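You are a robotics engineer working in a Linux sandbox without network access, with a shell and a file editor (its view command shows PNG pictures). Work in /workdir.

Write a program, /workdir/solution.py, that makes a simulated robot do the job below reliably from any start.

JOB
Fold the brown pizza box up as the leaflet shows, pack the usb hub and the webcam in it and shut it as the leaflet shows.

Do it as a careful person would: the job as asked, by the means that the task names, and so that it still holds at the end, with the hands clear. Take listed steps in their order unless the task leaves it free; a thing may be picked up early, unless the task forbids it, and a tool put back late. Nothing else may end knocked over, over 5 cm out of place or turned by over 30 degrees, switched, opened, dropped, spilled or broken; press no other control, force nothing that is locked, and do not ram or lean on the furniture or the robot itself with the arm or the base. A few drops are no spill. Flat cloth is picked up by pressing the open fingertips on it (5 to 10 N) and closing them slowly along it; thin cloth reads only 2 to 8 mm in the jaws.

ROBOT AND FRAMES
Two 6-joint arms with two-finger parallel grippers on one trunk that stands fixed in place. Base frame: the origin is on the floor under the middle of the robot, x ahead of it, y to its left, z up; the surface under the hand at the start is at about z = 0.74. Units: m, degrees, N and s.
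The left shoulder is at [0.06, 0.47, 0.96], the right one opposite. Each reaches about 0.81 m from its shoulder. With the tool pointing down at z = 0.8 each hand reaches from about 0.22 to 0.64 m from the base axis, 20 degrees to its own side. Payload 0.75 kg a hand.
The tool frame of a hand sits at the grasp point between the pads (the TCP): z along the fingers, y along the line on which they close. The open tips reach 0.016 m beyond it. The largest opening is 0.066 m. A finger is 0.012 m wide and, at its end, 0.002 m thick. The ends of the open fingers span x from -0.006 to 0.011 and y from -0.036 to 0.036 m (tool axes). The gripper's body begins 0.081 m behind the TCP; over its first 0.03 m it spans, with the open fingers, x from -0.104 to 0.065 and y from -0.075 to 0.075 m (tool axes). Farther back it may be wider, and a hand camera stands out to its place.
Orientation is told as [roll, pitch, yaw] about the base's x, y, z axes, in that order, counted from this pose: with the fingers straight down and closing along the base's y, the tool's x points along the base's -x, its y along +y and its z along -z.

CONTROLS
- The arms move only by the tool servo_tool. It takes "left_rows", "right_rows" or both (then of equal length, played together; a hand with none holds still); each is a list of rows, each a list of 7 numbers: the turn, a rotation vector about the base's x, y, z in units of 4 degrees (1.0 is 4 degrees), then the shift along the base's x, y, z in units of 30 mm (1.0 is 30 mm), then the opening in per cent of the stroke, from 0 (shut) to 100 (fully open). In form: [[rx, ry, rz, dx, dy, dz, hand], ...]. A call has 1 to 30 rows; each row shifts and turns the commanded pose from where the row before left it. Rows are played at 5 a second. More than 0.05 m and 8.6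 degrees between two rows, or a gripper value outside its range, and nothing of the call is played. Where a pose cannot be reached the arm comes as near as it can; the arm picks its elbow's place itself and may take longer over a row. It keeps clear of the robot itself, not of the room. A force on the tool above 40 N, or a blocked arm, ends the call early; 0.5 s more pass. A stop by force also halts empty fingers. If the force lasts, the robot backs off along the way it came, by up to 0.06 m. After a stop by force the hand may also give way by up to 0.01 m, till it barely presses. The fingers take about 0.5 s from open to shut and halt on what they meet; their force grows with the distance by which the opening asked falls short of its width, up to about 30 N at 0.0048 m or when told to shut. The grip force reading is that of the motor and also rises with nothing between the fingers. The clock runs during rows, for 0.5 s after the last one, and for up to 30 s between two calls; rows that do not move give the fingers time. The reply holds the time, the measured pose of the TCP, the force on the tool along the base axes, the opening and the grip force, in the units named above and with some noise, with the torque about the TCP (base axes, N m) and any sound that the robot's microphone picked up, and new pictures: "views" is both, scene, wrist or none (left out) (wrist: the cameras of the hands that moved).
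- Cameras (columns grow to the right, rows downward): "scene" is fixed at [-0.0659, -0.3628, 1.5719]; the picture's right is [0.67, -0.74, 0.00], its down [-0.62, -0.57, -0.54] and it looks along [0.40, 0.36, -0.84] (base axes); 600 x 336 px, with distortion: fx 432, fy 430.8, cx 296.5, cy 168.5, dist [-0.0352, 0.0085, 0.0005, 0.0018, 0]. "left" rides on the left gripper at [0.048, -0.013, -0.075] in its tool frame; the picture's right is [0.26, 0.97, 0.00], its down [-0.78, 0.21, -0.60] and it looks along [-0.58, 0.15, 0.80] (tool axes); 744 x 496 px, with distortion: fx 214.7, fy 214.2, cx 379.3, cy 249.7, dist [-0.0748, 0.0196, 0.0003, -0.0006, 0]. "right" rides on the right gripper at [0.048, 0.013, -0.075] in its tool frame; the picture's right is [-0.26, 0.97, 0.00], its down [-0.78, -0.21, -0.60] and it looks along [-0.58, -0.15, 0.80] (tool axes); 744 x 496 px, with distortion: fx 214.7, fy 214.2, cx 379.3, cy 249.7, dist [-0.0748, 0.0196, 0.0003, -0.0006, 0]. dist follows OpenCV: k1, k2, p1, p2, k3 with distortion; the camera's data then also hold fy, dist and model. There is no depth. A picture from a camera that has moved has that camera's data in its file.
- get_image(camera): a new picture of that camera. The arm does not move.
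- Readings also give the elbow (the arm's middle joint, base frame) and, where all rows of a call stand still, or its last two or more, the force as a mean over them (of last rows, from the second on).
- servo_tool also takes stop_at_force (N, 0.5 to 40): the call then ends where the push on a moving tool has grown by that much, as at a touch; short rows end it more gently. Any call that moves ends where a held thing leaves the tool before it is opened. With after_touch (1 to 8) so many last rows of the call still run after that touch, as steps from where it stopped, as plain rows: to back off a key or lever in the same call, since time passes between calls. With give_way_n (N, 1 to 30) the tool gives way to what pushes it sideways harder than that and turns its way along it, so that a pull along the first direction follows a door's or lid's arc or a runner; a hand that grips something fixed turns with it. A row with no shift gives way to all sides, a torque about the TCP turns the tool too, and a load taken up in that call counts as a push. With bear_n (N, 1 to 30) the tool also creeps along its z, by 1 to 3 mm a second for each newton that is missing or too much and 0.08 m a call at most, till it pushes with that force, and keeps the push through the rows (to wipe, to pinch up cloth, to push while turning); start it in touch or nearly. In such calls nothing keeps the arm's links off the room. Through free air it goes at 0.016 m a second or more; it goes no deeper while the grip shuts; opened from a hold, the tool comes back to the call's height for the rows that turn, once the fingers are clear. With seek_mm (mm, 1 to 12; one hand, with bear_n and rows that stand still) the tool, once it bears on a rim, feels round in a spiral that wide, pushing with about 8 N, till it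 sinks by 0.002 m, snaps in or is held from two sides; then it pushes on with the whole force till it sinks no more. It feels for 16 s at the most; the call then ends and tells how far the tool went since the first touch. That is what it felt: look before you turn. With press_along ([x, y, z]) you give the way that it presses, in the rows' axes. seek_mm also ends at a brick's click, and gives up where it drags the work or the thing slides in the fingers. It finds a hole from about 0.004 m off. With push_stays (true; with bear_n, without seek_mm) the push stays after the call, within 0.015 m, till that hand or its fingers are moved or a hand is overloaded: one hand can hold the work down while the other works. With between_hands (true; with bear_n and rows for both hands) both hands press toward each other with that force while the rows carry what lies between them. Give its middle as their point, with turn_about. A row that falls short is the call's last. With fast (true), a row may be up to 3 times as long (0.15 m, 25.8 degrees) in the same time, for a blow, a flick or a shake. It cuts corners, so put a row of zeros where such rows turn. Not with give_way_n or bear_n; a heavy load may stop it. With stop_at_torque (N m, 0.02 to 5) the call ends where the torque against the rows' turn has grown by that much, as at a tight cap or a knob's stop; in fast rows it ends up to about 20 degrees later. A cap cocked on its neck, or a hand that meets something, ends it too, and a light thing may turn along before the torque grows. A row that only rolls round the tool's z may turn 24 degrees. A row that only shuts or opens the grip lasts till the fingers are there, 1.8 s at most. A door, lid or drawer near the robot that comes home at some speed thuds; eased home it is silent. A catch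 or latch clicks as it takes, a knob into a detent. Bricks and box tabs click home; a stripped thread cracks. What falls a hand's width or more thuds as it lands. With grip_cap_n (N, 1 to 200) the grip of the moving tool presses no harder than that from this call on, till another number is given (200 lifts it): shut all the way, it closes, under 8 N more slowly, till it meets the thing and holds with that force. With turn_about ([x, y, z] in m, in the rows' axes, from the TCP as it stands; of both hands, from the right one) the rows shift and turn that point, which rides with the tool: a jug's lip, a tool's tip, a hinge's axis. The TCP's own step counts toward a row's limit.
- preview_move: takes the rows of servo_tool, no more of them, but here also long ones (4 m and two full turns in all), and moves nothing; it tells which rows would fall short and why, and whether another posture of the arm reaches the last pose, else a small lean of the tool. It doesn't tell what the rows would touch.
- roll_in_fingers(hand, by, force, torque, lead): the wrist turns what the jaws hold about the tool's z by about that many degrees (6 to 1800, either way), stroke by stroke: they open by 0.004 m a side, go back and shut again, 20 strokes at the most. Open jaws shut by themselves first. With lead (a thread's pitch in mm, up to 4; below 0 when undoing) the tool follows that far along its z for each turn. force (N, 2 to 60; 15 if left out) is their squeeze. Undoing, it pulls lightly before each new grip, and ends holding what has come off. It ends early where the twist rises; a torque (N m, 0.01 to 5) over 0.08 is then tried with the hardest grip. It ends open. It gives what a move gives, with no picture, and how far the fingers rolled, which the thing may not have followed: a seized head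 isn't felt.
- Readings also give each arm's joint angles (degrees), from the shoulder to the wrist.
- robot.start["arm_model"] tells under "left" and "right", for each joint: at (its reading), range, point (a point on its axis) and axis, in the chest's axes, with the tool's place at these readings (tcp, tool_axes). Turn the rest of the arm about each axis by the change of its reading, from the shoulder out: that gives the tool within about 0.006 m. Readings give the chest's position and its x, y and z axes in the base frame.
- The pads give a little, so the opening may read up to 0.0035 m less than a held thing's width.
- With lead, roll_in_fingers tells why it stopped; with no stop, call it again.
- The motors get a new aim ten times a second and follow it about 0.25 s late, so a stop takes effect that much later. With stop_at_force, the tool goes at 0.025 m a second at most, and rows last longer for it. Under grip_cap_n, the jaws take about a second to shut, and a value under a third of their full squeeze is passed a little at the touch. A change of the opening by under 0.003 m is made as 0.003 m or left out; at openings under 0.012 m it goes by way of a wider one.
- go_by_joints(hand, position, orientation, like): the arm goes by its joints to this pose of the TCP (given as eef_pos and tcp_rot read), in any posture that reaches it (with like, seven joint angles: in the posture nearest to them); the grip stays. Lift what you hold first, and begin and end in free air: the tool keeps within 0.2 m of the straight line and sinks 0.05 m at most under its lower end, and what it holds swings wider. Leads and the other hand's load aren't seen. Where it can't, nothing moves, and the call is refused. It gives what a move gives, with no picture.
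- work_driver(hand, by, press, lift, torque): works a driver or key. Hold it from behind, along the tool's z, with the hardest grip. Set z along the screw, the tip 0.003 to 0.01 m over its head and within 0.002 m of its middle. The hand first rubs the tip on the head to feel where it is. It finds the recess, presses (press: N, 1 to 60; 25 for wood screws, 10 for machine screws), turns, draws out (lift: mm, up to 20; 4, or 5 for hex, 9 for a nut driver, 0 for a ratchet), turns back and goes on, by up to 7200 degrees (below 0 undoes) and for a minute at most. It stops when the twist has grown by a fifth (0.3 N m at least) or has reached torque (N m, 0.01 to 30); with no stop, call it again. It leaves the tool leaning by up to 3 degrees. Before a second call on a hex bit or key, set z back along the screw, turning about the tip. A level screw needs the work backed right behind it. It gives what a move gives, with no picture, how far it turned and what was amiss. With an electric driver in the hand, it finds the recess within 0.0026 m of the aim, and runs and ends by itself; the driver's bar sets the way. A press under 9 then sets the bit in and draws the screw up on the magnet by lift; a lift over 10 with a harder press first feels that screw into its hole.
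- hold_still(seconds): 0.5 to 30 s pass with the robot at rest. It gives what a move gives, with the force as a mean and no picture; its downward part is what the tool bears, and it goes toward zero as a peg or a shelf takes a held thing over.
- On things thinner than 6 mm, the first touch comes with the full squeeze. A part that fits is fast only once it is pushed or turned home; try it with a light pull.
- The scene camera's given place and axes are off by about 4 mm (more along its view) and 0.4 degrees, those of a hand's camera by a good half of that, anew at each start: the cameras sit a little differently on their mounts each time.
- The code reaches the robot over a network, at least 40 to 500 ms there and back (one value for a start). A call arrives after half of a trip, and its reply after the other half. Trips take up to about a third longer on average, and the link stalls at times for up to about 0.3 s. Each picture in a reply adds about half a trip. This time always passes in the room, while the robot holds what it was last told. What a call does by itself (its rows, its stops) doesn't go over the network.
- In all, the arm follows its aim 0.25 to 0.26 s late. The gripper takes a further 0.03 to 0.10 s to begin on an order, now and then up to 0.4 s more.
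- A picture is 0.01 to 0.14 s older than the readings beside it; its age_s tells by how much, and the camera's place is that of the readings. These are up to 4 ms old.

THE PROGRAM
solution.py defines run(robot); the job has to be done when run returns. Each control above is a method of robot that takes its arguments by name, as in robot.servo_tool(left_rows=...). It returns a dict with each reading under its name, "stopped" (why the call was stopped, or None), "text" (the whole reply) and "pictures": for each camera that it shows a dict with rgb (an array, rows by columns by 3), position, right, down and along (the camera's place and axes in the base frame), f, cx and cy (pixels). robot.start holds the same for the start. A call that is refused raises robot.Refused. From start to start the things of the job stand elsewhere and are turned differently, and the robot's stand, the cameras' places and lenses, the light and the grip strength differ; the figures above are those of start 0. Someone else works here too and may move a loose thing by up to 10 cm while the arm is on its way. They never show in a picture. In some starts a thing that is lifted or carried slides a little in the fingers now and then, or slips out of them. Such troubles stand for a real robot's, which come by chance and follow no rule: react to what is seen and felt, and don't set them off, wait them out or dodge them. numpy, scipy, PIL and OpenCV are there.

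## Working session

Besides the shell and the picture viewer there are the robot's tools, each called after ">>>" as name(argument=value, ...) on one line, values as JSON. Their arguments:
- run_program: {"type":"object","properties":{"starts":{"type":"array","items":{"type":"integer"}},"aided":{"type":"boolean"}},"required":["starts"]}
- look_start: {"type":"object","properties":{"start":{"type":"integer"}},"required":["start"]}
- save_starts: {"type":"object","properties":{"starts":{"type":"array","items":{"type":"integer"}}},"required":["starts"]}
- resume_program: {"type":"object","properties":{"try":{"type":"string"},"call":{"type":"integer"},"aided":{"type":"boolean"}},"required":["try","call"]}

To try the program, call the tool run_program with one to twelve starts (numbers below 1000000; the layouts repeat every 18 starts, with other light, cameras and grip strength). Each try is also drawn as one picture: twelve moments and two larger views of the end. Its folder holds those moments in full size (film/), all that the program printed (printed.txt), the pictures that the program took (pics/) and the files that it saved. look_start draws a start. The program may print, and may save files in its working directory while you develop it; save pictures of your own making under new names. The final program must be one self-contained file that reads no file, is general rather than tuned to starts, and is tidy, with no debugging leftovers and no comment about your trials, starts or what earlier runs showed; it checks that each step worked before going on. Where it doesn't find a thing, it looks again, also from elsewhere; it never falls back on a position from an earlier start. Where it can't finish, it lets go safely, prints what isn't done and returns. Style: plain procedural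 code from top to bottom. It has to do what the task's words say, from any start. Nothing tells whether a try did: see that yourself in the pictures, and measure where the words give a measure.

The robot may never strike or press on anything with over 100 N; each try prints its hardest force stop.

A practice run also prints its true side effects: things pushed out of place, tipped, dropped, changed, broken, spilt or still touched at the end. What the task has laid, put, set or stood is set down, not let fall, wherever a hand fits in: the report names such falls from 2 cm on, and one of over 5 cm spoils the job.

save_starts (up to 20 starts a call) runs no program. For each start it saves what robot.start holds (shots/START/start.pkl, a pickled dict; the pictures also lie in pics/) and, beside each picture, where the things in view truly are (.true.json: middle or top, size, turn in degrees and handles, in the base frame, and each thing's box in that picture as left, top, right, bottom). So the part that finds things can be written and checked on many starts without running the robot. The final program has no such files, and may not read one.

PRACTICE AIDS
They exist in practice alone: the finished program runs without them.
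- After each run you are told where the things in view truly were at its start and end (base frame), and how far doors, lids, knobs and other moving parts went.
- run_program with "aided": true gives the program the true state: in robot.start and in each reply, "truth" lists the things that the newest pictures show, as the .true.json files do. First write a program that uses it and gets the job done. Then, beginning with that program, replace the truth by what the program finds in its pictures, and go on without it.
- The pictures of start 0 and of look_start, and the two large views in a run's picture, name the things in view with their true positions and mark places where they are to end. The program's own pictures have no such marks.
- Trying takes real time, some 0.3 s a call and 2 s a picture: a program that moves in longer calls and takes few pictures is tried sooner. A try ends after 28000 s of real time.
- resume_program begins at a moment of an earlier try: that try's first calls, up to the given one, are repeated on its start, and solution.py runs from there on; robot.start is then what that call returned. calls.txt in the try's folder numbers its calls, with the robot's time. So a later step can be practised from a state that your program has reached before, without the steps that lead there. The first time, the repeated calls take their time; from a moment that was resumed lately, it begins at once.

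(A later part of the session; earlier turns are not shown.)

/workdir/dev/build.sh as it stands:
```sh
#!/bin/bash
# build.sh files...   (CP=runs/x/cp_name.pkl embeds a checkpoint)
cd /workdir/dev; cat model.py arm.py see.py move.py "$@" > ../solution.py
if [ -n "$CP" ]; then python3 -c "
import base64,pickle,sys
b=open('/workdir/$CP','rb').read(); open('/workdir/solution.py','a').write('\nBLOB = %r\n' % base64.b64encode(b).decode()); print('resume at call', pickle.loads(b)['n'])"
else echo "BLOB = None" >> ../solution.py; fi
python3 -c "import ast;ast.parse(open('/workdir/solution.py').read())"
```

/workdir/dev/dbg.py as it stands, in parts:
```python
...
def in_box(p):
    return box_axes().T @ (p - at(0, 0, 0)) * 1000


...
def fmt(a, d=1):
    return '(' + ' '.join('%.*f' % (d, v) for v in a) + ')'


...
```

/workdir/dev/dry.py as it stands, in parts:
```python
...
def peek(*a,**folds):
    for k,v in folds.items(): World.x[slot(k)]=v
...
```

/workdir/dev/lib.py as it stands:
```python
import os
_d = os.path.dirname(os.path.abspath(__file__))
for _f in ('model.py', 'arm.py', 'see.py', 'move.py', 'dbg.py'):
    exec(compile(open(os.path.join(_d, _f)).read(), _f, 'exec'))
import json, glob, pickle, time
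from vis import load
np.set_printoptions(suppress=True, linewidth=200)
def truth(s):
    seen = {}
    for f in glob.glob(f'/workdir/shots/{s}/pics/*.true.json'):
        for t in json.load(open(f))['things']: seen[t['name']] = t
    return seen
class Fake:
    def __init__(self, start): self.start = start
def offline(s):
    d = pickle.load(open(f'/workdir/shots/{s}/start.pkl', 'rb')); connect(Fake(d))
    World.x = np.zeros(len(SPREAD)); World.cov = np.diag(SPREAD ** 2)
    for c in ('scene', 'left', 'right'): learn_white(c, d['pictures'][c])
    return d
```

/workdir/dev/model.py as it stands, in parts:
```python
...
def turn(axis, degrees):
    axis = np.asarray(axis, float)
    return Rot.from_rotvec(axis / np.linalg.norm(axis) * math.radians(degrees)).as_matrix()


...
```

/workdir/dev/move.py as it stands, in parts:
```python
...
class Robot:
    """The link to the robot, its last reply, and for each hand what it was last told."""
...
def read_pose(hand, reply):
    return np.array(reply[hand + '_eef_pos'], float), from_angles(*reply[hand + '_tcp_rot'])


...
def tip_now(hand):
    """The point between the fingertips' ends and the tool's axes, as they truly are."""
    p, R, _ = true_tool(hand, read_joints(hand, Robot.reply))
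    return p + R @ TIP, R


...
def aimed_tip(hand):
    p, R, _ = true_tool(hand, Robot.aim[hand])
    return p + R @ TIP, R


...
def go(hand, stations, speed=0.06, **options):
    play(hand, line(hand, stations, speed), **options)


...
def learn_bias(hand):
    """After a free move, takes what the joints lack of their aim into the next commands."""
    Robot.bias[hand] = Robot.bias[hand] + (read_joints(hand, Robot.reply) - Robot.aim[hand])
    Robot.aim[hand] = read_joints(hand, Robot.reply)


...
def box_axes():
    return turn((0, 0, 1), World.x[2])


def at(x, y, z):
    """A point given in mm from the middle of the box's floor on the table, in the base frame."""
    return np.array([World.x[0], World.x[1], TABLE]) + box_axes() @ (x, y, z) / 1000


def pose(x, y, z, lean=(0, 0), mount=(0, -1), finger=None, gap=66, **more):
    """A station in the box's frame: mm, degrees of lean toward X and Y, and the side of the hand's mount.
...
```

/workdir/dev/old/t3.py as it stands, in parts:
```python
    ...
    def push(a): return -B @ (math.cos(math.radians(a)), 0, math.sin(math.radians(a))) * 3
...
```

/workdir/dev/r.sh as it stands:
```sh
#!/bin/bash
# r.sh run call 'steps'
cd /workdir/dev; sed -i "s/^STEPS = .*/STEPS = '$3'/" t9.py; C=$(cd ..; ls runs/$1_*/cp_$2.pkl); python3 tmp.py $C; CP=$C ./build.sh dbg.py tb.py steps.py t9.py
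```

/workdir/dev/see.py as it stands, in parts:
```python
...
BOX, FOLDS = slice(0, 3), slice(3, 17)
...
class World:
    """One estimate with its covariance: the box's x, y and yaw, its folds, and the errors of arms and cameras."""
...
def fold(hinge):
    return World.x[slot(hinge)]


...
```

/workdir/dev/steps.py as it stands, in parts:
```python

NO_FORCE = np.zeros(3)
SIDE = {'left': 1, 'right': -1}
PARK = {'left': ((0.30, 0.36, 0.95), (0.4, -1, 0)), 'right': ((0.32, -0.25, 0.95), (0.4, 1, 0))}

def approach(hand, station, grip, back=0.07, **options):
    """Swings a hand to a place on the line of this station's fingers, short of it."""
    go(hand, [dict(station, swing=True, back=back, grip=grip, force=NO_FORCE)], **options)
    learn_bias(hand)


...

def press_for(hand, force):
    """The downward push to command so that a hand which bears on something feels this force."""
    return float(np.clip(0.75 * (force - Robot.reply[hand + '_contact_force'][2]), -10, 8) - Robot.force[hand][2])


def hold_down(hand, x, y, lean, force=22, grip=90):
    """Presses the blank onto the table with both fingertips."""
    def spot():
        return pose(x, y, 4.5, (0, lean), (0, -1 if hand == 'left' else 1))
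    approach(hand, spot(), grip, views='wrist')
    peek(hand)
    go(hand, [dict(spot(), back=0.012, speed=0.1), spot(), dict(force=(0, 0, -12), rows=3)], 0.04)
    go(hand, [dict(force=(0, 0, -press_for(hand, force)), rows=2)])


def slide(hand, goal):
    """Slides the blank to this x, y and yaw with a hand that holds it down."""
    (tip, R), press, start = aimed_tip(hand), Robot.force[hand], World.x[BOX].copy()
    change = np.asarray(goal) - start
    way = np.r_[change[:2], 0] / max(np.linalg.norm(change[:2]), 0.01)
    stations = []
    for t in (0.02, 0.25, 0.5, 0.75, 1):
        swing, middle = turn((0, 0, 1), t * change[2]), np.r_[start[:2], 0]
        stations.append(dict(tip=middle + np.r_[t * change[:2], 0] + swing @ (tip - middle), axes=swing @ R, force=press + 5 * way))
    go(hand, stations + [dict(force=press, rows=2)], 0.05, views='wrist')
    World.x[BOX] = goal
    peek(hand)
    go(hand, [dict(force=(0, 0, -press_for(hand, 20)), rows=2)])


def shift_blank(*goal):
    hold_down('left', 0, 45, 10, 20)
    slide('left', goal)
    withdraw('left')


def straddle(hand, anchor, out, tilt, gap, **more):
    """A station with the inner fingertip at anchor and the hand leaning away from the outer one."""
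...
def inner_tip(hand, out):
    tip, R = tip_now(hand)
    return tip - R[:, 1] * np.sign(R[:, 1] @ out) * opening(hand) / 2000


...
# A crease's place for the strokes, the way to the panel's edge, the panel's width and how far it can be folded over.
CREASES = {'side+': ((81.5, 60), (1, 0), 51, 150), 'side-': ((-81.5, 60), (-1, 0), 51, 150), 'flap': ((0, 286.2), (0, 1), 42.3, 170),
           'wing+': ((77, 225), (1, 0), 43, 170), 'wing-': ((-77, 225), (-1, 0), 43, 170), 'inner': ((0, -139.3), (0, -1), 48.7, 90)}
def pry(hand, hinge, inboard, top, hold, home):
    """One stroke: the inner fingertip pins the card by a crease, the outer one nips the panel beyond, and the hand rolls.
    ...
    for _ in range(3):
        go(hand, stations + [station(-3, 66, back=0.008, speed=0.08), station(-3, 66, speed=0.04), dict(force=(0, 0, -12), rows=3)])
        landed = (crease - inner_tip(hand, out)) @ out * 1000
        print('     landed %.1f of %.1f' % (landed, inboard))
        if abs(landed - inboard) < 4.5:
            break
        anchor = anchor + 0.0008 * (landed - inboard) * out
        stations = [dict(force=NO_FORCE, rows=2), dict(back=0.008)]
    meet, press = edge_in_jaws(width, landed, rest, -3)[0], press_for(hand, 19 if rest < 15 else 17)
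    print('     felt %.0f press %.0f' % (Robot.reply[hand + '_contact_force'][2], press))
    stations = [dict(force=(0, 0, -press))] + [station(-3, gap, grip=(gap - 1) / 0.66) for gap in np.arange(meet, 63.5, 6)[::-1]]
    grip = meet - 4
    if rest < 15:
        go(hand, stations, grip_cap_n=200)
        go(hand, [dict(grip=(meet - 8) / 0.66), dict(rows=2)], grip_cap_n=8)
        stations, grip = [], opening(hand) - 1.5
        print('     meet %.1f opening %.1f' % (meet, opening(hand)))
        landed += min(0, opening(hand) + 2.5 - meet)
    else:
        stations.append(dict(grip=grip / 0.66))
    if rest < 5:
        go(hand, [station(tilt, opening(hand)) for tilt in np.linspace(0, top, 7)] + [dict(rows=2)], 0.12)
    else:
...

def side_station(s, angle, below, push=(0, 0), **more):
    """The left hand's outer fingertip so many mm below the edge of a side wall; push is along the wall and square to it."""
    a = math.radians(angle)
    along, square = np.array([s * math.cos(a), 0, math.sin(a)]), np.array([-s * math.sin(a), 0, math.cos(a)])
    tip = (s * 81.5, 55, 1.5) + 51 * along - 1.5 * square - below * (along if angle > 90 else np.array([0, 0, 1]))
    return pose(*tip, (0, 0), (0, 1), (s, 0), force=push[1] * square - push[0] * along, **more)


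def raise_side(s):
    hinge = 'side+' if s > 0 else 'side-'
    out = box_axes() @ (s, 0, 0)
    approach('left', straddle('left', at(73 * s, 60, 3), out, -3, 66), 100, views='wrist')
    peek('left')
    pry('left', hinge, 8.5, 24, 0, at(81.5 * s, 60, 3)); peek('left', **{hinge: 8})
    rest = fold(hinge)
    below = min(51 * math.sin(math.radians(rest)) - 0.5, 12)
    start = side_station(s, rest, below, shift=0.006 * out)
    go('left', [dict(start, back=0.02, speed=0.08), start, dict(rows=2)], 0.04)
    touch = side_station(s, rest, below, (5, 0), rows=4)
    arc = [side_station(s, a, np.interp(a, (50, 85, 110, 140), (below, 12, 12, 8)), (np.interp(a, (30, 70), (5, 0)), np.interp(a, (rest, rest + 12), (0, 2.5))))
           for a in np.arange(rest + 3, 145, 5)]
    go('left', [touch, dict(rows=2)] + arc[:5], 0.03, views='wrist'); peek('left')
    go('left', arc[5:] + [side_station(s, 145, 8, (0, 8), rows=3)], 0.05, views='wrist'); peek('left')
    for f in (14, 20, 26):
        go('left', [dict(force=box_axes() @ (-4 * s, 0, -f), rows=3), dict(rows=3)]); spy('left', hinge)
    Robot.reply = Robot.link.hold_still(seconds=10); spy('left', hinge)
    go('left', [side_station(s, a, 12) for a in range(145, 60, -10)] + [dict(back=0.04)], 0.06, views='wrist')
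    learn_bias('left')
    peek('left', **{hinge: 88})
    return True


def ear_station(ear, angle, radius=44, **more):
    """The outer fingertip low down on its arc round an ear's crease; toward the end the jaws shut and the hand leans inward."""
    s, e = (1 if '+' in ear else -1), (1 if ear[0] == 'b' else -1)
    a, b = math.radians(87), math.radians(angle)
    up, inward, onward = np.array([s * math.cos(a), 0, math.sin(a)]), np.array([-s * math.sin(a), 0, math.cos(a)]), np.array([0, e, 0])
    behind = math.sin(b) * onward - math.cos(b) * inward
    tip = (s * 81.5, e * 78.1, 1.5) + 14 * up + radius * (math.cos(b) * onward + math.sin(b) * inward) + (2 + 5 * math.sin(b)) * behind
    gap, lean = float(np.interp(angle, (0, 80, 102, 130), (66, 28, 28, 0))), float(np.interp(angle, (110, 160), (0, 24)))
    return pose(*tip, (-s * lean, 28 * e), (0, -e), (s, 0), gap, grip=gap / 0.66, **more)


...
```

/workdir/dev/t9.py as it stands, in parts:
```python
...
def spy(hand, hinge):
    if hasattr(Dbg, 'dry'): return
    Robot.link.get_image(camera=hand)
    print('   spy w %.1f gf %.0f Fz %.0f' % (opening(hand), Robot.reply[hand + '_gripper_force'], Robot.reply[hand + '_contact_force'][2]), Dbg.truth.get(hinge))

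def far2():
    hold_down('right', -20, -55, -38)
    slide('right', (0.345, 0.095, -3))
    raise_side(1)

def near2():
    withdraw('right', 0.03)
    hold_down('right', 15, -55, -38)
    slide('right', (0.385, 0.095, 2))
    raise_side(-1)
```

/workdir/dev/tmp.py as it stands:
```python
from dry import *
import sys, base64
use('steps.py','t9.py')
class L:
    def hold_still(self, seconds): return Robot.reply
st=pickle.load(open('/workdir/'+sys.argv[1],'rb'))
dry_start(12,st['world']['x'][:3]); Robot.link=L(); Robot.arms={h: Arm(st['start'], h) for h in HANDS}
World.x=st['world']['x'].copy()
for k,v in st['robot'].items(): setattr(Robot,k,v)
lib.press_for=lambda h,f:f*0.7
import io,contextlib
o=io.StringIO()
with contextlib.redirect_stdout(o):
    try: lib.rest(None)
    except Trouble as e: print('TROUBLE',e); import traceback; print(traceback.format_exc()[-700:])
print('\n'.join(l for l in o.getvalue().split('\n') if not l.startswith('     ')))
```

```bash
cd /workdir; cat dev/tile.py; ls runs/041_start12 | head -50; python3 dev/tile.py runs/041_start12/v017_left.jpg runs/041_start12/v018_left.jpg
```

```text
import sys, cv2, numpy as np
# tile.py cols width files...
cols, w = int(sys.argv[1]), int(sys.argv[2]); ims = []
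for f in sys.argv[3:]:
    im = cv2.imread(f)
    if im is None: continue
    if not f.endswith('.jpg'): im = np.clip(im * 1.5, 0, 255).astype(np.uint8)
    if 'left' in f or 'right' in f: im = cv2.rotate(im, cv2.ROTATE_180)
    im = cv2.resize(im, (w, int(w * im.shape[0] / im.shape[1])), interpolation=cv2.INTER_AREA if w < im.shape[1] else cv2.INTER_CUBIC)
    cv2.putText(im, f.split('/')[-1][:-4], (5, 18), 0, 0.6, (0, 255, 255), 2); ims.append(im)
h = max(i.shape[0] for i in ims); ims = [np.pad(i, ((0, h - i.shape[0]), (0, 0), (0, 0))) for i in ims]
ims += [ims[0] * 0] * (-len(ims) % cols)
cv2.imwrite('/workdir/my/a.png', np.vstack([np.hstack(ims[i:i + cols]) for i in range(0, len(ims), cols)]))
calls.txt
cp_11.pkl
cp_13.pkl
cp_19.pkl
cp_21.pkl
cp_22.pkl
cp_31.pkl
cp_33.pkl
cp_36.pkl
cp_38.pkl
cp_44.pkl
cp_46.pkl
cp_47.pkl
cp_56.pkl
cp_8.pkl
cp_far2.pkl
cp_near2.pkl
film
film.png
log.pkl
pics
printed.txt
solution.py
v007_right.jpg
v008_right.jpg
v009_left.jpg
v010_left.jpg
v011_left.jpg
v012_left.jpg
v013_left.jpg
v014_right.jpg
v015_right.jpg
v016_left.jpg
v017_left.jpg
v018_left.jpg
v019_left.jpg
v020_left.jpgTraceback (most recent call last):
  File "/workdir/dev/tile.py", line 3, in <module>
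    cols, w = int(sys.argv[1]), int(sys.argv[2]); ims = []
              ~~~^^^^^^^^^^^^^
ValueError: invalid literal for int() with base 10: 'runs/041_start12/v017_left.jpg'
```

```bash
cd /workdir; python3 dev/tile.py 2 800 runs/041_start12/v017_left.jpg runs/041_start12/v018_left.jpg runs/040_start12/v015_left.jpg runs/040_start12/v016_left.jpg
```

```text
(no output)
```

View /workdir/my/a.png

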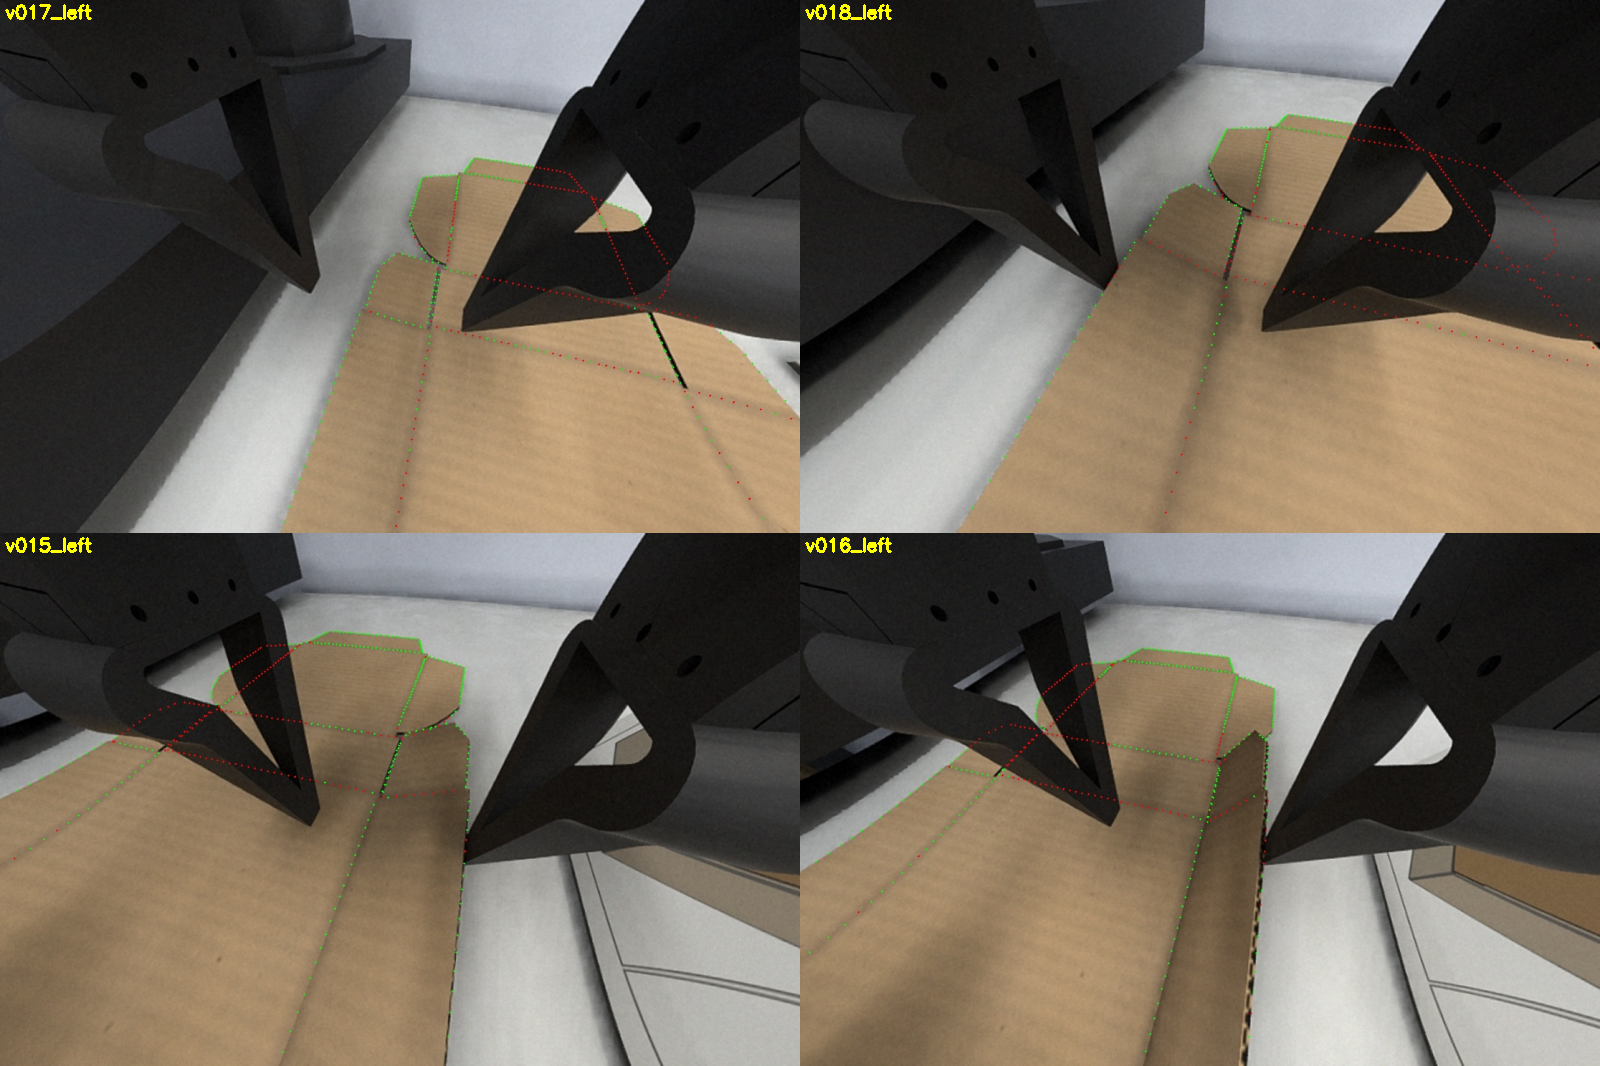

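```bash
cd /workdir; grep -l "bear_n" runs/*/solution.py; grep -l "give_way" runs/*/solution.py; grep -l "stop_at_force" runs/*/solution.py; grep -h "bear_n" runs/*/solution.py | sort | uniq | head; ls runs
```

```text
002_start1
003_start16
004_start12
005_start12
006_start9
007_start12
008_start12
009_start12
010_start12
011_start12
012_start12
013_start12
014_start12
015_start12
016_start12
017_start12
018_start12
019_start12
020_start12
021_start12
022_start12
023_start12
024_start12
025_start12
026_start12
027_start12
028_start12
029_start12
030_start12
031_start12
032_start12
033_start12
034_start12
035_start12
036_start12
037_start12
038_start12
039_start12
040_start12
041_start12
```

```bash
cd /workdir/dev; cat >> t9.py <<'E'

def say(tag, hand='left'):
    r = Robot.reply
    extra = [l for l in r['text'].split('\n') if not l.startswith(('left', 'right', 'chest', 'clock', 'truth', 'pictures', 'stops so far'))]
    print(tag, '%.1fs' % r['clock'], fmt(in_box(tip_now(hand)[0]), 1), 'cmd-read', fmt((Robot.command[hand][0] - read_pose(hand, r)[0]) * 1000, 1), 'F', r[hand + '_contact_force'], ' | '.join(extra)[:300])

def bear_test():
    s, hinge = -1, 'side-'
    out = box_axes() @ (s, 0, 0)
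    rest = fold(hinge)
    below = min(51 * math.sin(math.radians(rest)) - 0.5, 12)
    start = side_station(s, rest, below, shift=0.005 * out)
    go('left', [dict(start, back=0.02, speed=0.08), start, dict(rows=2)], 0.04); say('start')
    if hasattr(Dbg, 'dry'): return
    inward = [float(v) for v in -out]
    go('left', [dict(rows=8)], bear_n=4, press_along=inward); say('bear')
    go('left', [dict(rows=3)], views='wrist'); say('still'); peek('left')
    go('left', [dict(rows=5)] + [side_station(s, a, below, shift=0.005 * out) for a in range(12, 56, 3)], 0.03, bear_n=4, press_along=inward, views='wrist'); say('arc'); peek('left')
    go('left', [dict(rows=3)], views='wrist'); say('still'); peek('left')
    go('right', [dict(rows=3)]); say('right', 'right')
    go('right', [dict(rows=8)], bear_n=20, press_along=[0, 0, -1], push_stays=True); say('right bear', 'right')
    go('left', [dict(rows=3)]); say('right after', 'right')
    go('right', [dict(rows=3)]); say('right still', 'right')
    go('right', [dict(shift=(0, 0, 0.001), rows=3)]); say('right up', 'right')
    go('right', [dict(shift=(0, 0, 0.03), rows=3)]); say('right up', 'right')
E
./r.sh 041 44 'bear_test'
```

```text
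start 2.5s (-104.2 55.0 0.5) cmd-read (-76.7 94.8 -139.0) F [-0.1, 0.0, -0.2] 
bear_test hands 83 table 86 platform 20 leaflet 163 body-box 77 bend 37 elbow 114 limit 29 calls 1

resume at call 44
```

>>> resume_program(try="041_start12", call=44, aided=true)

```text
start 12: the program ran to its end; ended at 126 s after 11 calls; force stops 0; side effects: kit is still touched; kit left side is still touched; picture: runs/042_start12/film.png
truly, at the start (base frame, m): brown pizza box middle [0.358, 0.087, 0.741], turned -5.0 degrees; usb hub middle [0.35, -0.286, 0.748], turned -26.0 degrees; brown pizza box inside top [0.358, 0.088, 0.743], turned -5.0 degrees; webcam middle [0.286, -0.18, 0.749], turned -42.0 degrees; brown pizza box front wall middle [0.349, -0.02, 0.741], turned to -0.0 degrees (shut 90.0, open 0.0); brown pizza box left side middle [0.251, 0.096, 0.741], turned to -0.0 degrees (shut 90.0, open 0.0); brown pizza box wall top middle [0.346, -0.049, 0.741], turned to -0.0 degrees (shut 90.0, open 0.0); brown pizza box right side middle [0.465, 0.077, 0.741], turned to -0.0 degrees (shut 90.0, open 0.0); brown pizza box left front ear middle [0.242, -0.011, 0.741], turned to -0.0 degrees (shut 90.0, open 0.0); brown pizza box inner wall middle [0.344, -0.077, 0.741], turned to -0.0 degrees (shut 90.0, open 0.0); brown pizza box back wall middle [0.368, 0.194, 0.741], turned to -0.0 degrees (shut 90.0, open 0.0); brown pizza box right front ear middle [0.455, -0.03, 0.741], turned to -0.0 degrees (shut 90.0, open 0.0); brown pizza box left back ear middle [0.261, 0.202, 0.741], turned to 0.0 degrees (shut 90.0, open 0.0); brown pizza box right back ear middle [0.474, 0.184, 0.741], turned to 0.0 degrees (shut 90.0, open 0.0); hard disk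 middle [0.405, -0.398, 0.789], turned -90.0 degrees; leaflet middle [0.625, 0.015, 0.873], turned -89.0 degrees
truly, at the end (base frame, m): brown pizza box middle [0.405, 0.094, 0.745], turned -6.0 degrees; usb hub middle [0.35, -0.286, 0.748], turned -26.0 degrees; brown pizza box inside top [0.405, 0.096, 0.746], turned -6.0 degrees; webcam middle [0.286, -0.18, 0.749], turned -42.0 degrees; brown pizza box front wall middle [0.394, -0.013, 0.744], turned to 0.6 degrees (shut 90.0, open 0.0); brown pizza box left back ear middle [0.313, 0.21, 0.762], turned to 0.3 degrees (shut 90.0, open 0.0); brown pizza box left side middle [0.302, 0.104, 0.761], turned to 30.6 degrees (shut 90.0, open 0.0); brown pizza box wall top middle [0.392, -0.042, 0.744], turned to -0.0 degrees (shut 90.0, open 0.0); brown pizza box inner wall middle [0.389, -0.07, 0.744], turned to 0.0 degrees (shut 90.0, open 0.0); brown pizza box left front ear middle [0.292, -0.003, 0.759], turned to 0.2 degrees (shut 90.0, open 0.0); brown pizza box right front ear middle [0.501, -0.023, 0.742], turned to 0.6 degrees (shut 90.0, open 0.0); brown pizza box back wall middle [0.415, 0.201, 0.745], turned to -0.7 degrees (shut 90.0, open 0.0); brown pizza box right side middle [0.512, 0.083, 0.742], turned to 1.5 degrees (shut 90.0, open 0.0); brown pizza box left lid wing middle [0.329, 0.315, 0.748], turned to 0.1 degrees (shut 90.0, open 0.0); brown pizza box lid middle [0.425, 0.302, 0.745], turned to -0.1 degrees (shut 90.0, open 0.0); brown pizza box right back ear middle [0.522, 0.19, 0.743], turned to -1.4 degrees (shut 90.0, open 0.0)
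truly, parts that move: brown pizza box front wall turns from 90 (shut) to 0 (open) degrees: -0 at the start, -0 to 0.6 on the way, 0.6 at the end; brown pizza box left side turns from 90 (shut) to 0 (open) degrees: -0 at the start, -0 to 41 on the way, 30.6 at the end; brown pizza box wall top turns from 90 (shut) to 0 (open) degrees: -0 at the start, -0 to -0 on the way, -0 at the end; brown pizza box right side turns from 90 (shut) to 0 (open) degrees: -0 at the start, -0 to 1.5 on the way, 1.5 at the end; brown pizza box left front ear turns from 90 (shut) to 0 (open) degrees: -0 at the start, -0 to 0.3 on the way, 0.2 at the end; brown pizza box inner wall turns from 90 (shut) to 0 (open) degrees: -0 at the start, -0 to -0 on the way, 0 at the end; brown pizza box back wall turns from 90 (shut) to 0 (open) degrees: -0 at the start, -0.7 to 0.1 on the way, -0.7 at the end; brown pizza box right front ear turns from 90 (shut) to 0 (open) degrees: -0 at the start, -0 to 0.6 on the way, 0.6 at the end
start 106.2s (-103.1 53.5 2.6) cmd-read (-2.1 -0.3 -11.4) F [0.0, 1.1, 11.8] 
bear 108.5s (-102.8 53.6 2.6) cmd-read (-2.5 -0.4 -11.4) F [-7.1, 6.4, 18.4] 
still 109.6s (-102.8 53.6 2.6) cmd-read (-2.5 -0.4 -11.4) F [-7.0, 6.3, 18.2] 
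  #47 look 18 l 105/338 box (375 101 1) T  side- 8
arc 115.5s (-66.6 54.9 29.5) cmd-read (-14.7 -5.8 7.6) F [-11.3, 7.4, -2.7] 
  #48 look 19 l 111/369 box (394 98 -2) T  side- 37
still 117.1s (-88.4 53.4 29.9) cmd-read (-15.2 -5.6 7.1) F [-9.9, 7.3, -2.7] 
  #49 look 20 l 113/369 box (394 97 -2) T  side- 38
right 118.7s (16.8 -60.4 5.8) cmd-read (-12.9 -1.5 -20.6) F [-1.0, -4.4, 17.2] 
right bear 120.9s (17.1 -60.3 5.6) cmd-read (-13.1 -1.6 -20.4) F [-4.8, -10.6, 23.2] 
right after 122.1s (17.2 -60.3 5.6) cmd-read (-13.2 -1.6 -20.4) F [-5.2, -9.8, 22.6] 
right still 123.3s (17.2 -60.2 5.6) cmd-read (-13.3 -1.7 -20.4) F [-4.6, -10.0, 22.3] 
right up 124.5s (17.8 -59.8 5.5) cmd-read (-12.6 -0.5 -13.5) F [2.2, -0.7, 15.3] 
right up 125.7s (8.1 -69.0 8.1) cmd-read (-3.1 7.8 18.5) F [7.0, 7.0, -4.1] 
== checkpoint bear_test at call 55
```

```bash
cd /workdir/dev
python3 - <<'E'
s=open('steps.py').read()
a=s.index('def slide(hand, goal):'); b=s.index('def shift_blank')
s=s[:a]+'''def slide(hand, goal, brace=(0, 0)):
    """Slides the blank to this x, y and yaw with a hand that holds it down, and then braces it with a force along the table."""
    press = Robot.force[hand] * (0, 0, 1)
    for _ in range(3):
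        (tip, R), start = aimed_tip(hand), World.x[BOX].copy()
        change = np.asarray(goal) - start
        if np.linalg.norm(change[:2]) < 0.005 and abs(change[2]) < 3:
            break
        way, stations = np.r_[change[:2], 0] / max(np.linalg.norm(change[:2]), 0.01), []
        for t in (0.02, 0.25, 0.5, 0.75, 1):
            swing, middle = turn((0, 0, 1), t * change[2]), np.r_[start[:2], 0]
            stations.append(dict(tip=middle + np.r_[t * change[:2], 0] + swing @ (tip - middle), axes=swing @ R, force=press + 5 * way))
        go(hand, stations + [dict(rows=2)], 0.05, views='wrist')
        World.x[BOX] = goal
        peek(hand)
        press = np.array([0, 0, -press_for(hand, 22)])
    lag = (tip_now(hand)[0] - aimed_tip(hand)[0]) * (1, 1, 0)
    go(hand, [dict(shift=lag, force=press + box_axes() @ (*brace, 0), rows=3)])


'''+s[b:]
s=s.replace("go(hand, [dict(grip=(meet - 8) / 0.66), dict(rows=2)], grip_cap_n=8)","go(hand, [dict(grip=(meet - 13) / 0.66), dict(rows=2)], grip_cap_n=8)")
s=s.replace("press_for(hand, 19 if rest < 15 else 17)","max(11, press_for(hand, 20))")
a=s.index('def side_station'); b=s.index('def ear_station')
s=s[:a]+'''def side_station(s, angle, below, push=(0, 0), **more):
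    """The left hand's outer fingertip so many mm below the edge of a side wall; push is along the wall and square to it."""
    a = math.radians(angle)
    along, square = np.array([s * math.cos(a), 0, math.sin(a)]), np.array([-s * math.sin(a), 0, math.cos(a)])
    tip = (s * 81.5, 45, 1.5) + 51 * along - 1.5 * square - below * (along if angle > 90 else np.array([0, 0, 1]))
    lean = float(np.interp(angle, (20, 70), (8, 0)))
    return pose(*tip, (s * lean, 0), (0, 1), (s, 0), force=push[1] * square - push[0] * along, **more)


def lift_side(s, rest):
    """The outer pad bears on the raised edge of a side wall and lifts it past the angle where it could slip."""
    out = box_axes() @ (s, 0, 0)
    below = min(51 * math.sin(math.radians(rest)) - 0.5, 12)
    start = side_station(s, rest, below, shift=0.006 * out)
    arc = [side_station(s, a, below, (np.interp(a, (35, 70), (7, 2)), np.interp(a, (rest, rest + 12), (0, 2.5)))) for a in np.arange(rest + 3, 72, 4)]
    go('left', [dict(start, back=0.015, speed=0.08), start, dict(rows=1), side_station(s, rest, below, (7, 0), rows=5), dict(rows=1)] + arc, 0.04, views='wrist')


def raise_side(s):
    hinge = 'side+' if s > 0 else 'side-'
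    out = box_axes() @ (s, 0, 0)
    approach('left', straddle('left', at(73 * s, 45, 3), out, -3, 66), 100, views='wrist')
    peek('left')
    for _ in range(6):
        if fold(hinge) < 4:
            pry('left', hinge, 8.5, 24, 0, at(81.5 * s, 45, 3)); peek('left', **{hinge: 8})
            continue
        lift_side(s, fold(hinge)); peek('left', **{hinge: 65})
        if fold(hinge) > 45:
            break
        go('left', [dict(force=NO_FORCE, rows=2), dict(back=0.03)], views='wrist'); learn_bias('left'); peek('left')
    arc = [side_station(s, a, np.interp(a, (110, 140), (12, 8)), (0, 2.5)) for a in range(75, 145, 6)]
    go('left', arc + [side_station(s, 145, 8, (0, 8), rows=3)], 0.05, views='wrist'); peek('left')
    for f in (14, 20, 26):
        go('left', [dict(force=box_axes() @ (-4 * s, 0, -f), rows=3), dict(rows=3)]); spy('left', hinge)
    Robot.reply = Robot.link.hold_still(seconds=10); spy('left', hinge)
    go('left', [side_station(s, a, 12) for a in range(145, 60, -10)] + [dict(back=0.04)], 0.06, views='wrist')
    learn_bias('left')
    peek('left', **{hinge: 88})


'''+s[b:]
s=s.replace("'side+': ((81.5, 60), (1, 0), 51, 150), 'side-': ((-81.5, 60)","'side+': ((81.5, 45), (1, 0), 51, 150), 'side-': ((-81.5, 45)")
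open('steps.py','w').write(s)
s=open('t9.py').read()
s=s[:s.index('def far2')]+'''def far2():
    hold_down('right', -10, -62, -38)
    slide('right', (0.345, 0.095, -3), (3, 0))
    raise_side(1)

def near2():
    slide('right', (0.39, 0.095, 2), (-3, 0))
    raise_side(-1)
'''
open('t9.py','w').write(s)
E
./r.sh 014 a 'far2 near2'
```

```text
far2     hands 16 table 34 platform 65 leaflet 14 body-box 32 bend 19 elbow 64 limit 15 calls 18
near2    hands 5 [at(-3 -34 167) l(-26 34 75)] table 34 platform 18 leaflet 75 body-box 12 bend 22 elbow 81 limit 14 calls 33

resume at call 7
```

```bash
cd /workdir/dev; sed -i 's/(81.5, 45), (1, 0)/(81.5, 50), (1, 0)/; s/(-81.5, 45)/(-81.5, 50)/; s/s \* 81.5, 45, 1.5/s * 81.5, 50, 1.5/; s/at(73 \* s, 45, 3)/at(73 * s, 50, 3)/; s/at(81.5 \* s, 45, 3)/at(81.5 * s, 50, 3)/' steps.py; sed -i "s/-10, -62, -38/-10, -63, -41/" t9.py; ./r.sh 014 a 'far2 near2'
```

```text
far2     hands 24 table 29 platform 64 leaflet 14 body-box 27 bend 18 elbow 65 limit 15 calls 18
near2    hands 20 table 29 platform 18 leaflet 74 body-box 12 [r(40 -61 4)fear+] bend 22 elbow 83 limit 15 calls 33

resume at call 7
```

>>> resume_program(try="014_start12", call=7, aided=true)

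```text
start 12: the program ran to its end; ended at 86 s after 24 calls; force stops 1, the hardest at 40 N; side effects: kit is still touched; picture: runs/043_start12/film.png
truly, at the start (base frame, m): brown pizza box middle [0.358, 0.087, 0.741], turned -5.0 degrees; usb hub middle [0.35, -0.286, 0.748], turned -26.0 degrees; brown pizza box inside top [0.358, 0.088, 0.743], turned -5.0 degrees; webcam middle [0.286, -0.18, 0.749], turned -42.0 degrees; brown pizza box front wall middle [0.349, -0.02, 0.741], turned to -0.0 degrees (shut 90.0, open 0.0); brown pizza box left side middle [0.251, 0.096, 0.741], turned to -0.0 degrees (shut 90.0, open 0.0); brown pizza box wall top middle [0.346, -0.049, 0.741], turned to -0.0 degrees (shut 90.0, open 0.0); brown pizza box right side middle [0.465, 0.077, 0.741], turned to -0.0 degrees (shut 90.0, open 0.0); brown pizza box left front ear middle [0.242, -0.011, 0.741], turned to -0.0 degrees (shut 90.0, open 0.0); brown pizza box inner wall middle [0.344, -0.077, 0.741], turned to -0.0 degrees (shut 90.0, open 0.0); brown pizza box back wall middle [0.368, 0.194, 0.741], turned to -0.0 degrees (shut 90.0, open 0.0); brown pizza box right front ear middle [0.455, -0.03, 0.741], turned to -0.0 degrees (shut 90.0, open 0.0); brown pizza box left back ear middle [0.261, 0.202, 0.741], turned to 0.0 degrees (shut 90.0, open 0.0); brown pizza box right back ear middle [0.474, 0.184, 0.741], turned to 0.0 degrees (shut 90.0, open 0.0); hard disk middle [0.405, -0.398, 0.789], turned -90.0 degrees; leaflet middle [0.625, 0.015, 0.873], turned -89.0 degrees
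truly, at the end (base frame, m): brown pizza box middle [0.36, 0.105, 0.742], turned 2.0 degrees; usb hub middle [0.35, -0.286, 0.748], turned -26.0 degrees; brown pizza box inside top [0.36, 0.106, 0.743], turned 2.0 degrees; webcam middle [0.286, -0.18, 0.749], turned -42.0 degrees; brown pizza box front wall middle [0.363, -0.003, 0.742], turned to 0.3 degrees (shut 90.0, open 0.0); brown pizza box wall top middle [0.364, -0.032, 0.742], turned to -0.0 degrees (shut 90.0, open 0.0); brown pizza box right side middle [0.439, 0.107, 0.767], turned to 95.2 degrees (shut 90.0, open 0.0); brown pizza box inner wall middle [0.365, -0.06, 0.742], turned to -0.0 degrees (shut 90.0, open 0.0); brown pizza box right back ear middle [0.455, 0.207, 0.769], turned to -43.5 degrees (shut 90.0, open 0.0); brown pizza box left front ear middle [0.256, -0.006, 0.742], turned to 0.3 degrees (shut 90.0, open 0.0); brown pizza box right front ear middle [0.462, 0.008, 0.769], turned to -43.5 degrees (shut 90.0, open 0.0); brown pizza box back wall middle [0.356, 0.212, 0.742], turned to -0.0 degrees (shut 90.0, open 0.0); brown pizza box left side middle [0.252, 0.101, 0.742], turned to 0.4 degrees (shut 90.0, open 0.0); brown pizza box left back ear middle [0.249, 0.208, 0.742], turned to 0.3 degrees (shut 90.0, open 0.0); brown pizza box right lid wing middle [0.449, 0.32, 0.742], turned to 0.1 degrees (shut 90.0, open 0.0); brown pizza box lid middle [0.353, 0.314, 0.741], turned to 0.0 degrees (shut 90.0, open 0.0)
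truly, parts that move: brown pizza box front wall turns from 90 (shut) to 0 (open) degrees: -0 at the start, -0 to 0.3 on the way, 0.3 at the end; brown pizza box left side turns from 90 (shut) to 0 (open) degrees: -0 at the start, -0 to 0.4 on the way, 0.4 at the end; brown pizza box wall top turns from 90 (shut) to 0 (open) degrees: -0 at the start, -0 to -0 on the way, -0 at the end; brown pizza box right side turns from 90 (shut) to 0 (open) degrees: -0 at the start, -0 to 160.4 on the way, 95.2 at the end; brown pizza box left front ear turns from 90 (shut) to 0 (open) degrees: -0 at the start, -0 to 0.3 on the way, 0.3 at the end; brown pizza box inner wall turns from 90 (shut) to 0 (open) degrees: -0 at the start, -0 to -0 on the way, -0 at the end; brown pizza box back wall turns from 90 (shut) to 0 (open) degrees: -0 at the start, -0.2 to 0.1 on the way, -0 at the end; brown pizza box right front ear turns from 90 (shut) to 0 (open) degrees: -0 at the start, -77 to 0.3 on the way, -43.5 at the end
  #8 look 7 r 219/653 box (344 118 -6) T  
  #11 look 8 r 139/666 box (345 96 -4) T  
  #13 look 9 l 194/437 box (344 97 -4) T  
     landed 8.4 of 8.5
     felt 24 press 11
     meet 59.4 opening 53.9
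  #19 look 10 l 188/431 box (343 97 -4) T  side+ 6
  #20 look 11 l 169/417 box (339 97 -1) T  side+ 60
  #21 look 12 l 151/416 box (339 95 -1) T  side+ 140 fear+ -9 bear+ -9
   spy w 66.1 gf 1 Fz 8 143.8
   spy w 66.1 gf 0 Fz 12 149.2
   spy w 66.1 gf 0 Fz 10 159.2
   spy w 66.1 gf 0 Fz 12 160.4
  #30 look 13 l 203/430 box (337 97 -1) T  side+ 96 fear+ -44 bear+ -44
== checkpoint far2 at call 30
TROUBLE a move was cut short: stopped in row 8 (right hand): the force on the tool passed its limit at 40 N (the readings are from after the stop); the commanded pose is now the measured one
```

```bash
cd /workdir/dev; python3 rd.py 043 9 35
```

```text
9 25s r (-8 -64 6) miss (2 -1 2) lean (-1 -41) w 59 gf 0 F (-4 -8 22) cmd (0 0 -12) 
10 26s r (-8 -64 6) miss (2 -1 2) lean (-1 -41) w 59 gf 0 F (-6 -12 22) cmd (0 0 -12) 
11 28s r (-4 -87 6) miss (-1 -2 1) lean (2 -40) w 59 gf 0 F (2 9 8) cmd (0 -5 -12) 
   look 8 (345 96 -4) {}
12 30s r (-10 -66 6) miss (0 -1 1) lean (0 -41) w 59 gf 0 F (1 8 14) cmd (3 -0 -20) 
13 36s l (111 48 68) miss (2 -2 -3) lean (0 -2) w 66 gf 0 F (-10 8 0) cmd (0 0 0) 
   look 9 (344 97 -4) {}
14 38s l (108 51 17) miss (1 1 4) lean (3 0) w 66 gf 0 F (3 -1 3) cmd (0 0 0) 
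15 39s l (106 51 1) miss (-0 1 0) lean (3 -0) w 65 gf 0 F (-12 8 24) cmd (0 0 -12) 
16 40s l (107 51 1) miss (4 1 -0) lean (3 0) w 57 gf 0 F (13 -8 8) cmd (0 0 -11) 
17 46s l (105 51 1) miss (3 1 -0) lean (3 0) w 54 gf 8 F (6 -4 10) cmd (0 0 -11) 
18 49s l (99 51 13) miss (-1 1 -1) lean (-24 -1) w 46 gf 0 F (6 -6 5) cmd (0 0 -11) 
19 53s l (107 50 68) miss (1 0 -5) lean (1 -1) w 66 gf 0 F (0 -0 -5) cmd (0 0 0) 
   look 10 (343 97 -4) {'side+': 6}
20 60s l (69 49 40) miss (1 -1 -4) lean (1 -0) w 66 gf 0 F (13 -8 -4) cmd (-3 0 -1) 
   look 11 (339 97 -1) {'side+': 60}
21 64s l (18 46 29) miss (3 -4 2) lean (-1 0) w 66 gf 0 F (11 -5 3) cmd (-5 0 -7) 
   look 12 (339 95 -1) {'side+': 140, 'bear+': -9, 'fear+': -9}
22 66s l (15 48 27) miss (1 -4 -0) lean (-1 -0) w 66 gf 1 F (12 -6 8) cmd (-4 0 -14) 
24 68s l (13 48 24) miss (-1 -3 -4) lean (-0 -0) w 66 gf 0 F (9 -6 12) cmd (-4 0 -20) 
26 70s l (9 49 18) miss (-5 -3 -10) lean (0 -1) w 66 gf 0 F (12 -12 10) cmd (-4 0 -26) 
30 84s l (73 50 71) miss (1 -0 -4) lean (1 -1) w 66 gf 0 F (0 1 -6) cmd (0 0 0) 
   look 13 (337 97 -1) {'side+': 96, 'bear+': -44, 'fear+': -44}
31 86s r (19 -62 5) miss (-31 3 1) lean (0 -40) w 59 gf 0 F (3 3 0) cmd (5 -0 -20) STOP
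```

```bash
cd /workdir/dev
python3 - <<'E'
s=open('steps.py').read()
a=s.index('def press_for'); b=s.index('def shift_blank')
s=s[:a]+'''def press_for(hand, force):
    """The downward push to command so that a hand which has just come down on something bears on it with this force."""
    return float(np.clip(0.75 * (force + DRAG - Robot.reply[hand + '_contact_force'][2]), -8, 8) - Robot.force[hand][2])


def hold_down(hand, x, y, lean, grip=90):
    """Presses the blank onto the table with both fingertips."""
    def spot():
        return pose(x, y, 4.5, (0, lean), (0, -1 if hand == 'left' else 1))
    approach(hand, spot(), grip, views='wrist')
    peek(hand)
    go(hand, [dict(spot(), back=0.012, speed=0.1), spot(), dict(force=(0, 0, -12), rows=3)], 0.04)
    Robot.press[hand] = press_for(hand, 13)


def slide(hand, goal, brace=(0, 0)):
    """Slides the blank to this x, y and yaw with a hand that holds it down, and then braces it with a force along the table."""
    press = np.array([0, 0, -Robot.press[hand]])
    for _ in range(3):
        (tip, R), start = aimed_tip(hand), World.x[BOX].copy()
        change = np.asarray(goal) - start
        if np.linalg.norm(change[:2]) < 0.005 and abs(change[2]) < 3:
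            break
        way, stations = np.r_[change[:2], 0] / max(np.linalg.norm(change[:2]), 0.01), []
        for t in (0.02, 0.25, 0.5, 0.75, 1):
            swing, middle = turn((0, 0, 1), t * change[2]), np.r_[start[:2], 0]
            stations.append(dict(tip=middle + np.r_[t * change[:2], 0] + swing @ (tip - middle), axes=swing @ R, force=press + 4.5 * way))
        go(hand, stations + [dict(rows=2)], 0.05, views='wrist')
        World.x[BOX] = goal
        peek(hand)
    lag = (tip_now(hand)[0] - aimed_tip(hand)[0]) * (1, 1, 0)
    go(hand, [dict(shift=lag, force=press + box_axes() @ (*brace, -6), rows=3)])


'''+s[b:]
s=s.replace("NO_FORCE = np.zeros(3)","NO_FORCE = np.zeros(3)\nDRAG = 9.0\nRobot.press = {}")
s=s.replace("max(11, press_for(hand, 20))","max(11, press_for(hand, 12))")
s=s.replace("hold_down('left', 0, 45, 10, 20)","hold_down('left', 0, 45, 10)")
s=s.replace("""    for f in (14, 20, 26):
        go('left', [dict(force=box_axes() @ (-4 * s, 0, -f), rows=3), dict(rows=3)]); spy('left', hinge)
""","""    for push in range(13, 29, 3):
        x, _, z = box_axes().T @ (inner_tip('left', -out) - at(81.5 * s, 0, 1.5))
        print('     angle', math.degrees(math.atan2(z, s * x)) + 2)
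        if math.degrees(math.atan2(z, s * x)) > 147:
            break
        go('left', [dict(force=box_axes() @ (-4 * s, 0, -push), rows=2), dict(rows=2)])
""")
s=s.replace("arc + [side_station(s, 145, 8, (0, 8), rows=3)], 0.05, views='wrist'); peek('left')","arc + [side_station(s, 145, 8, (0, 8), rows=3)], 0.05)")
open('steps.py','w').write(s)
E
./r.sh 014 a 'far2 near2'
```

```text
far2     hands 24 table 29 platform 64 leaflet 14 body-box 27 bend 18 elbow 65 limit 15 calls 20
near2    hands 20 table 29 platform 18 leaflet 74 body-box 12 [r(40 -61 4)fear+] bend 22 elbow 83 limit 15 calls 38

resume at call 7
```

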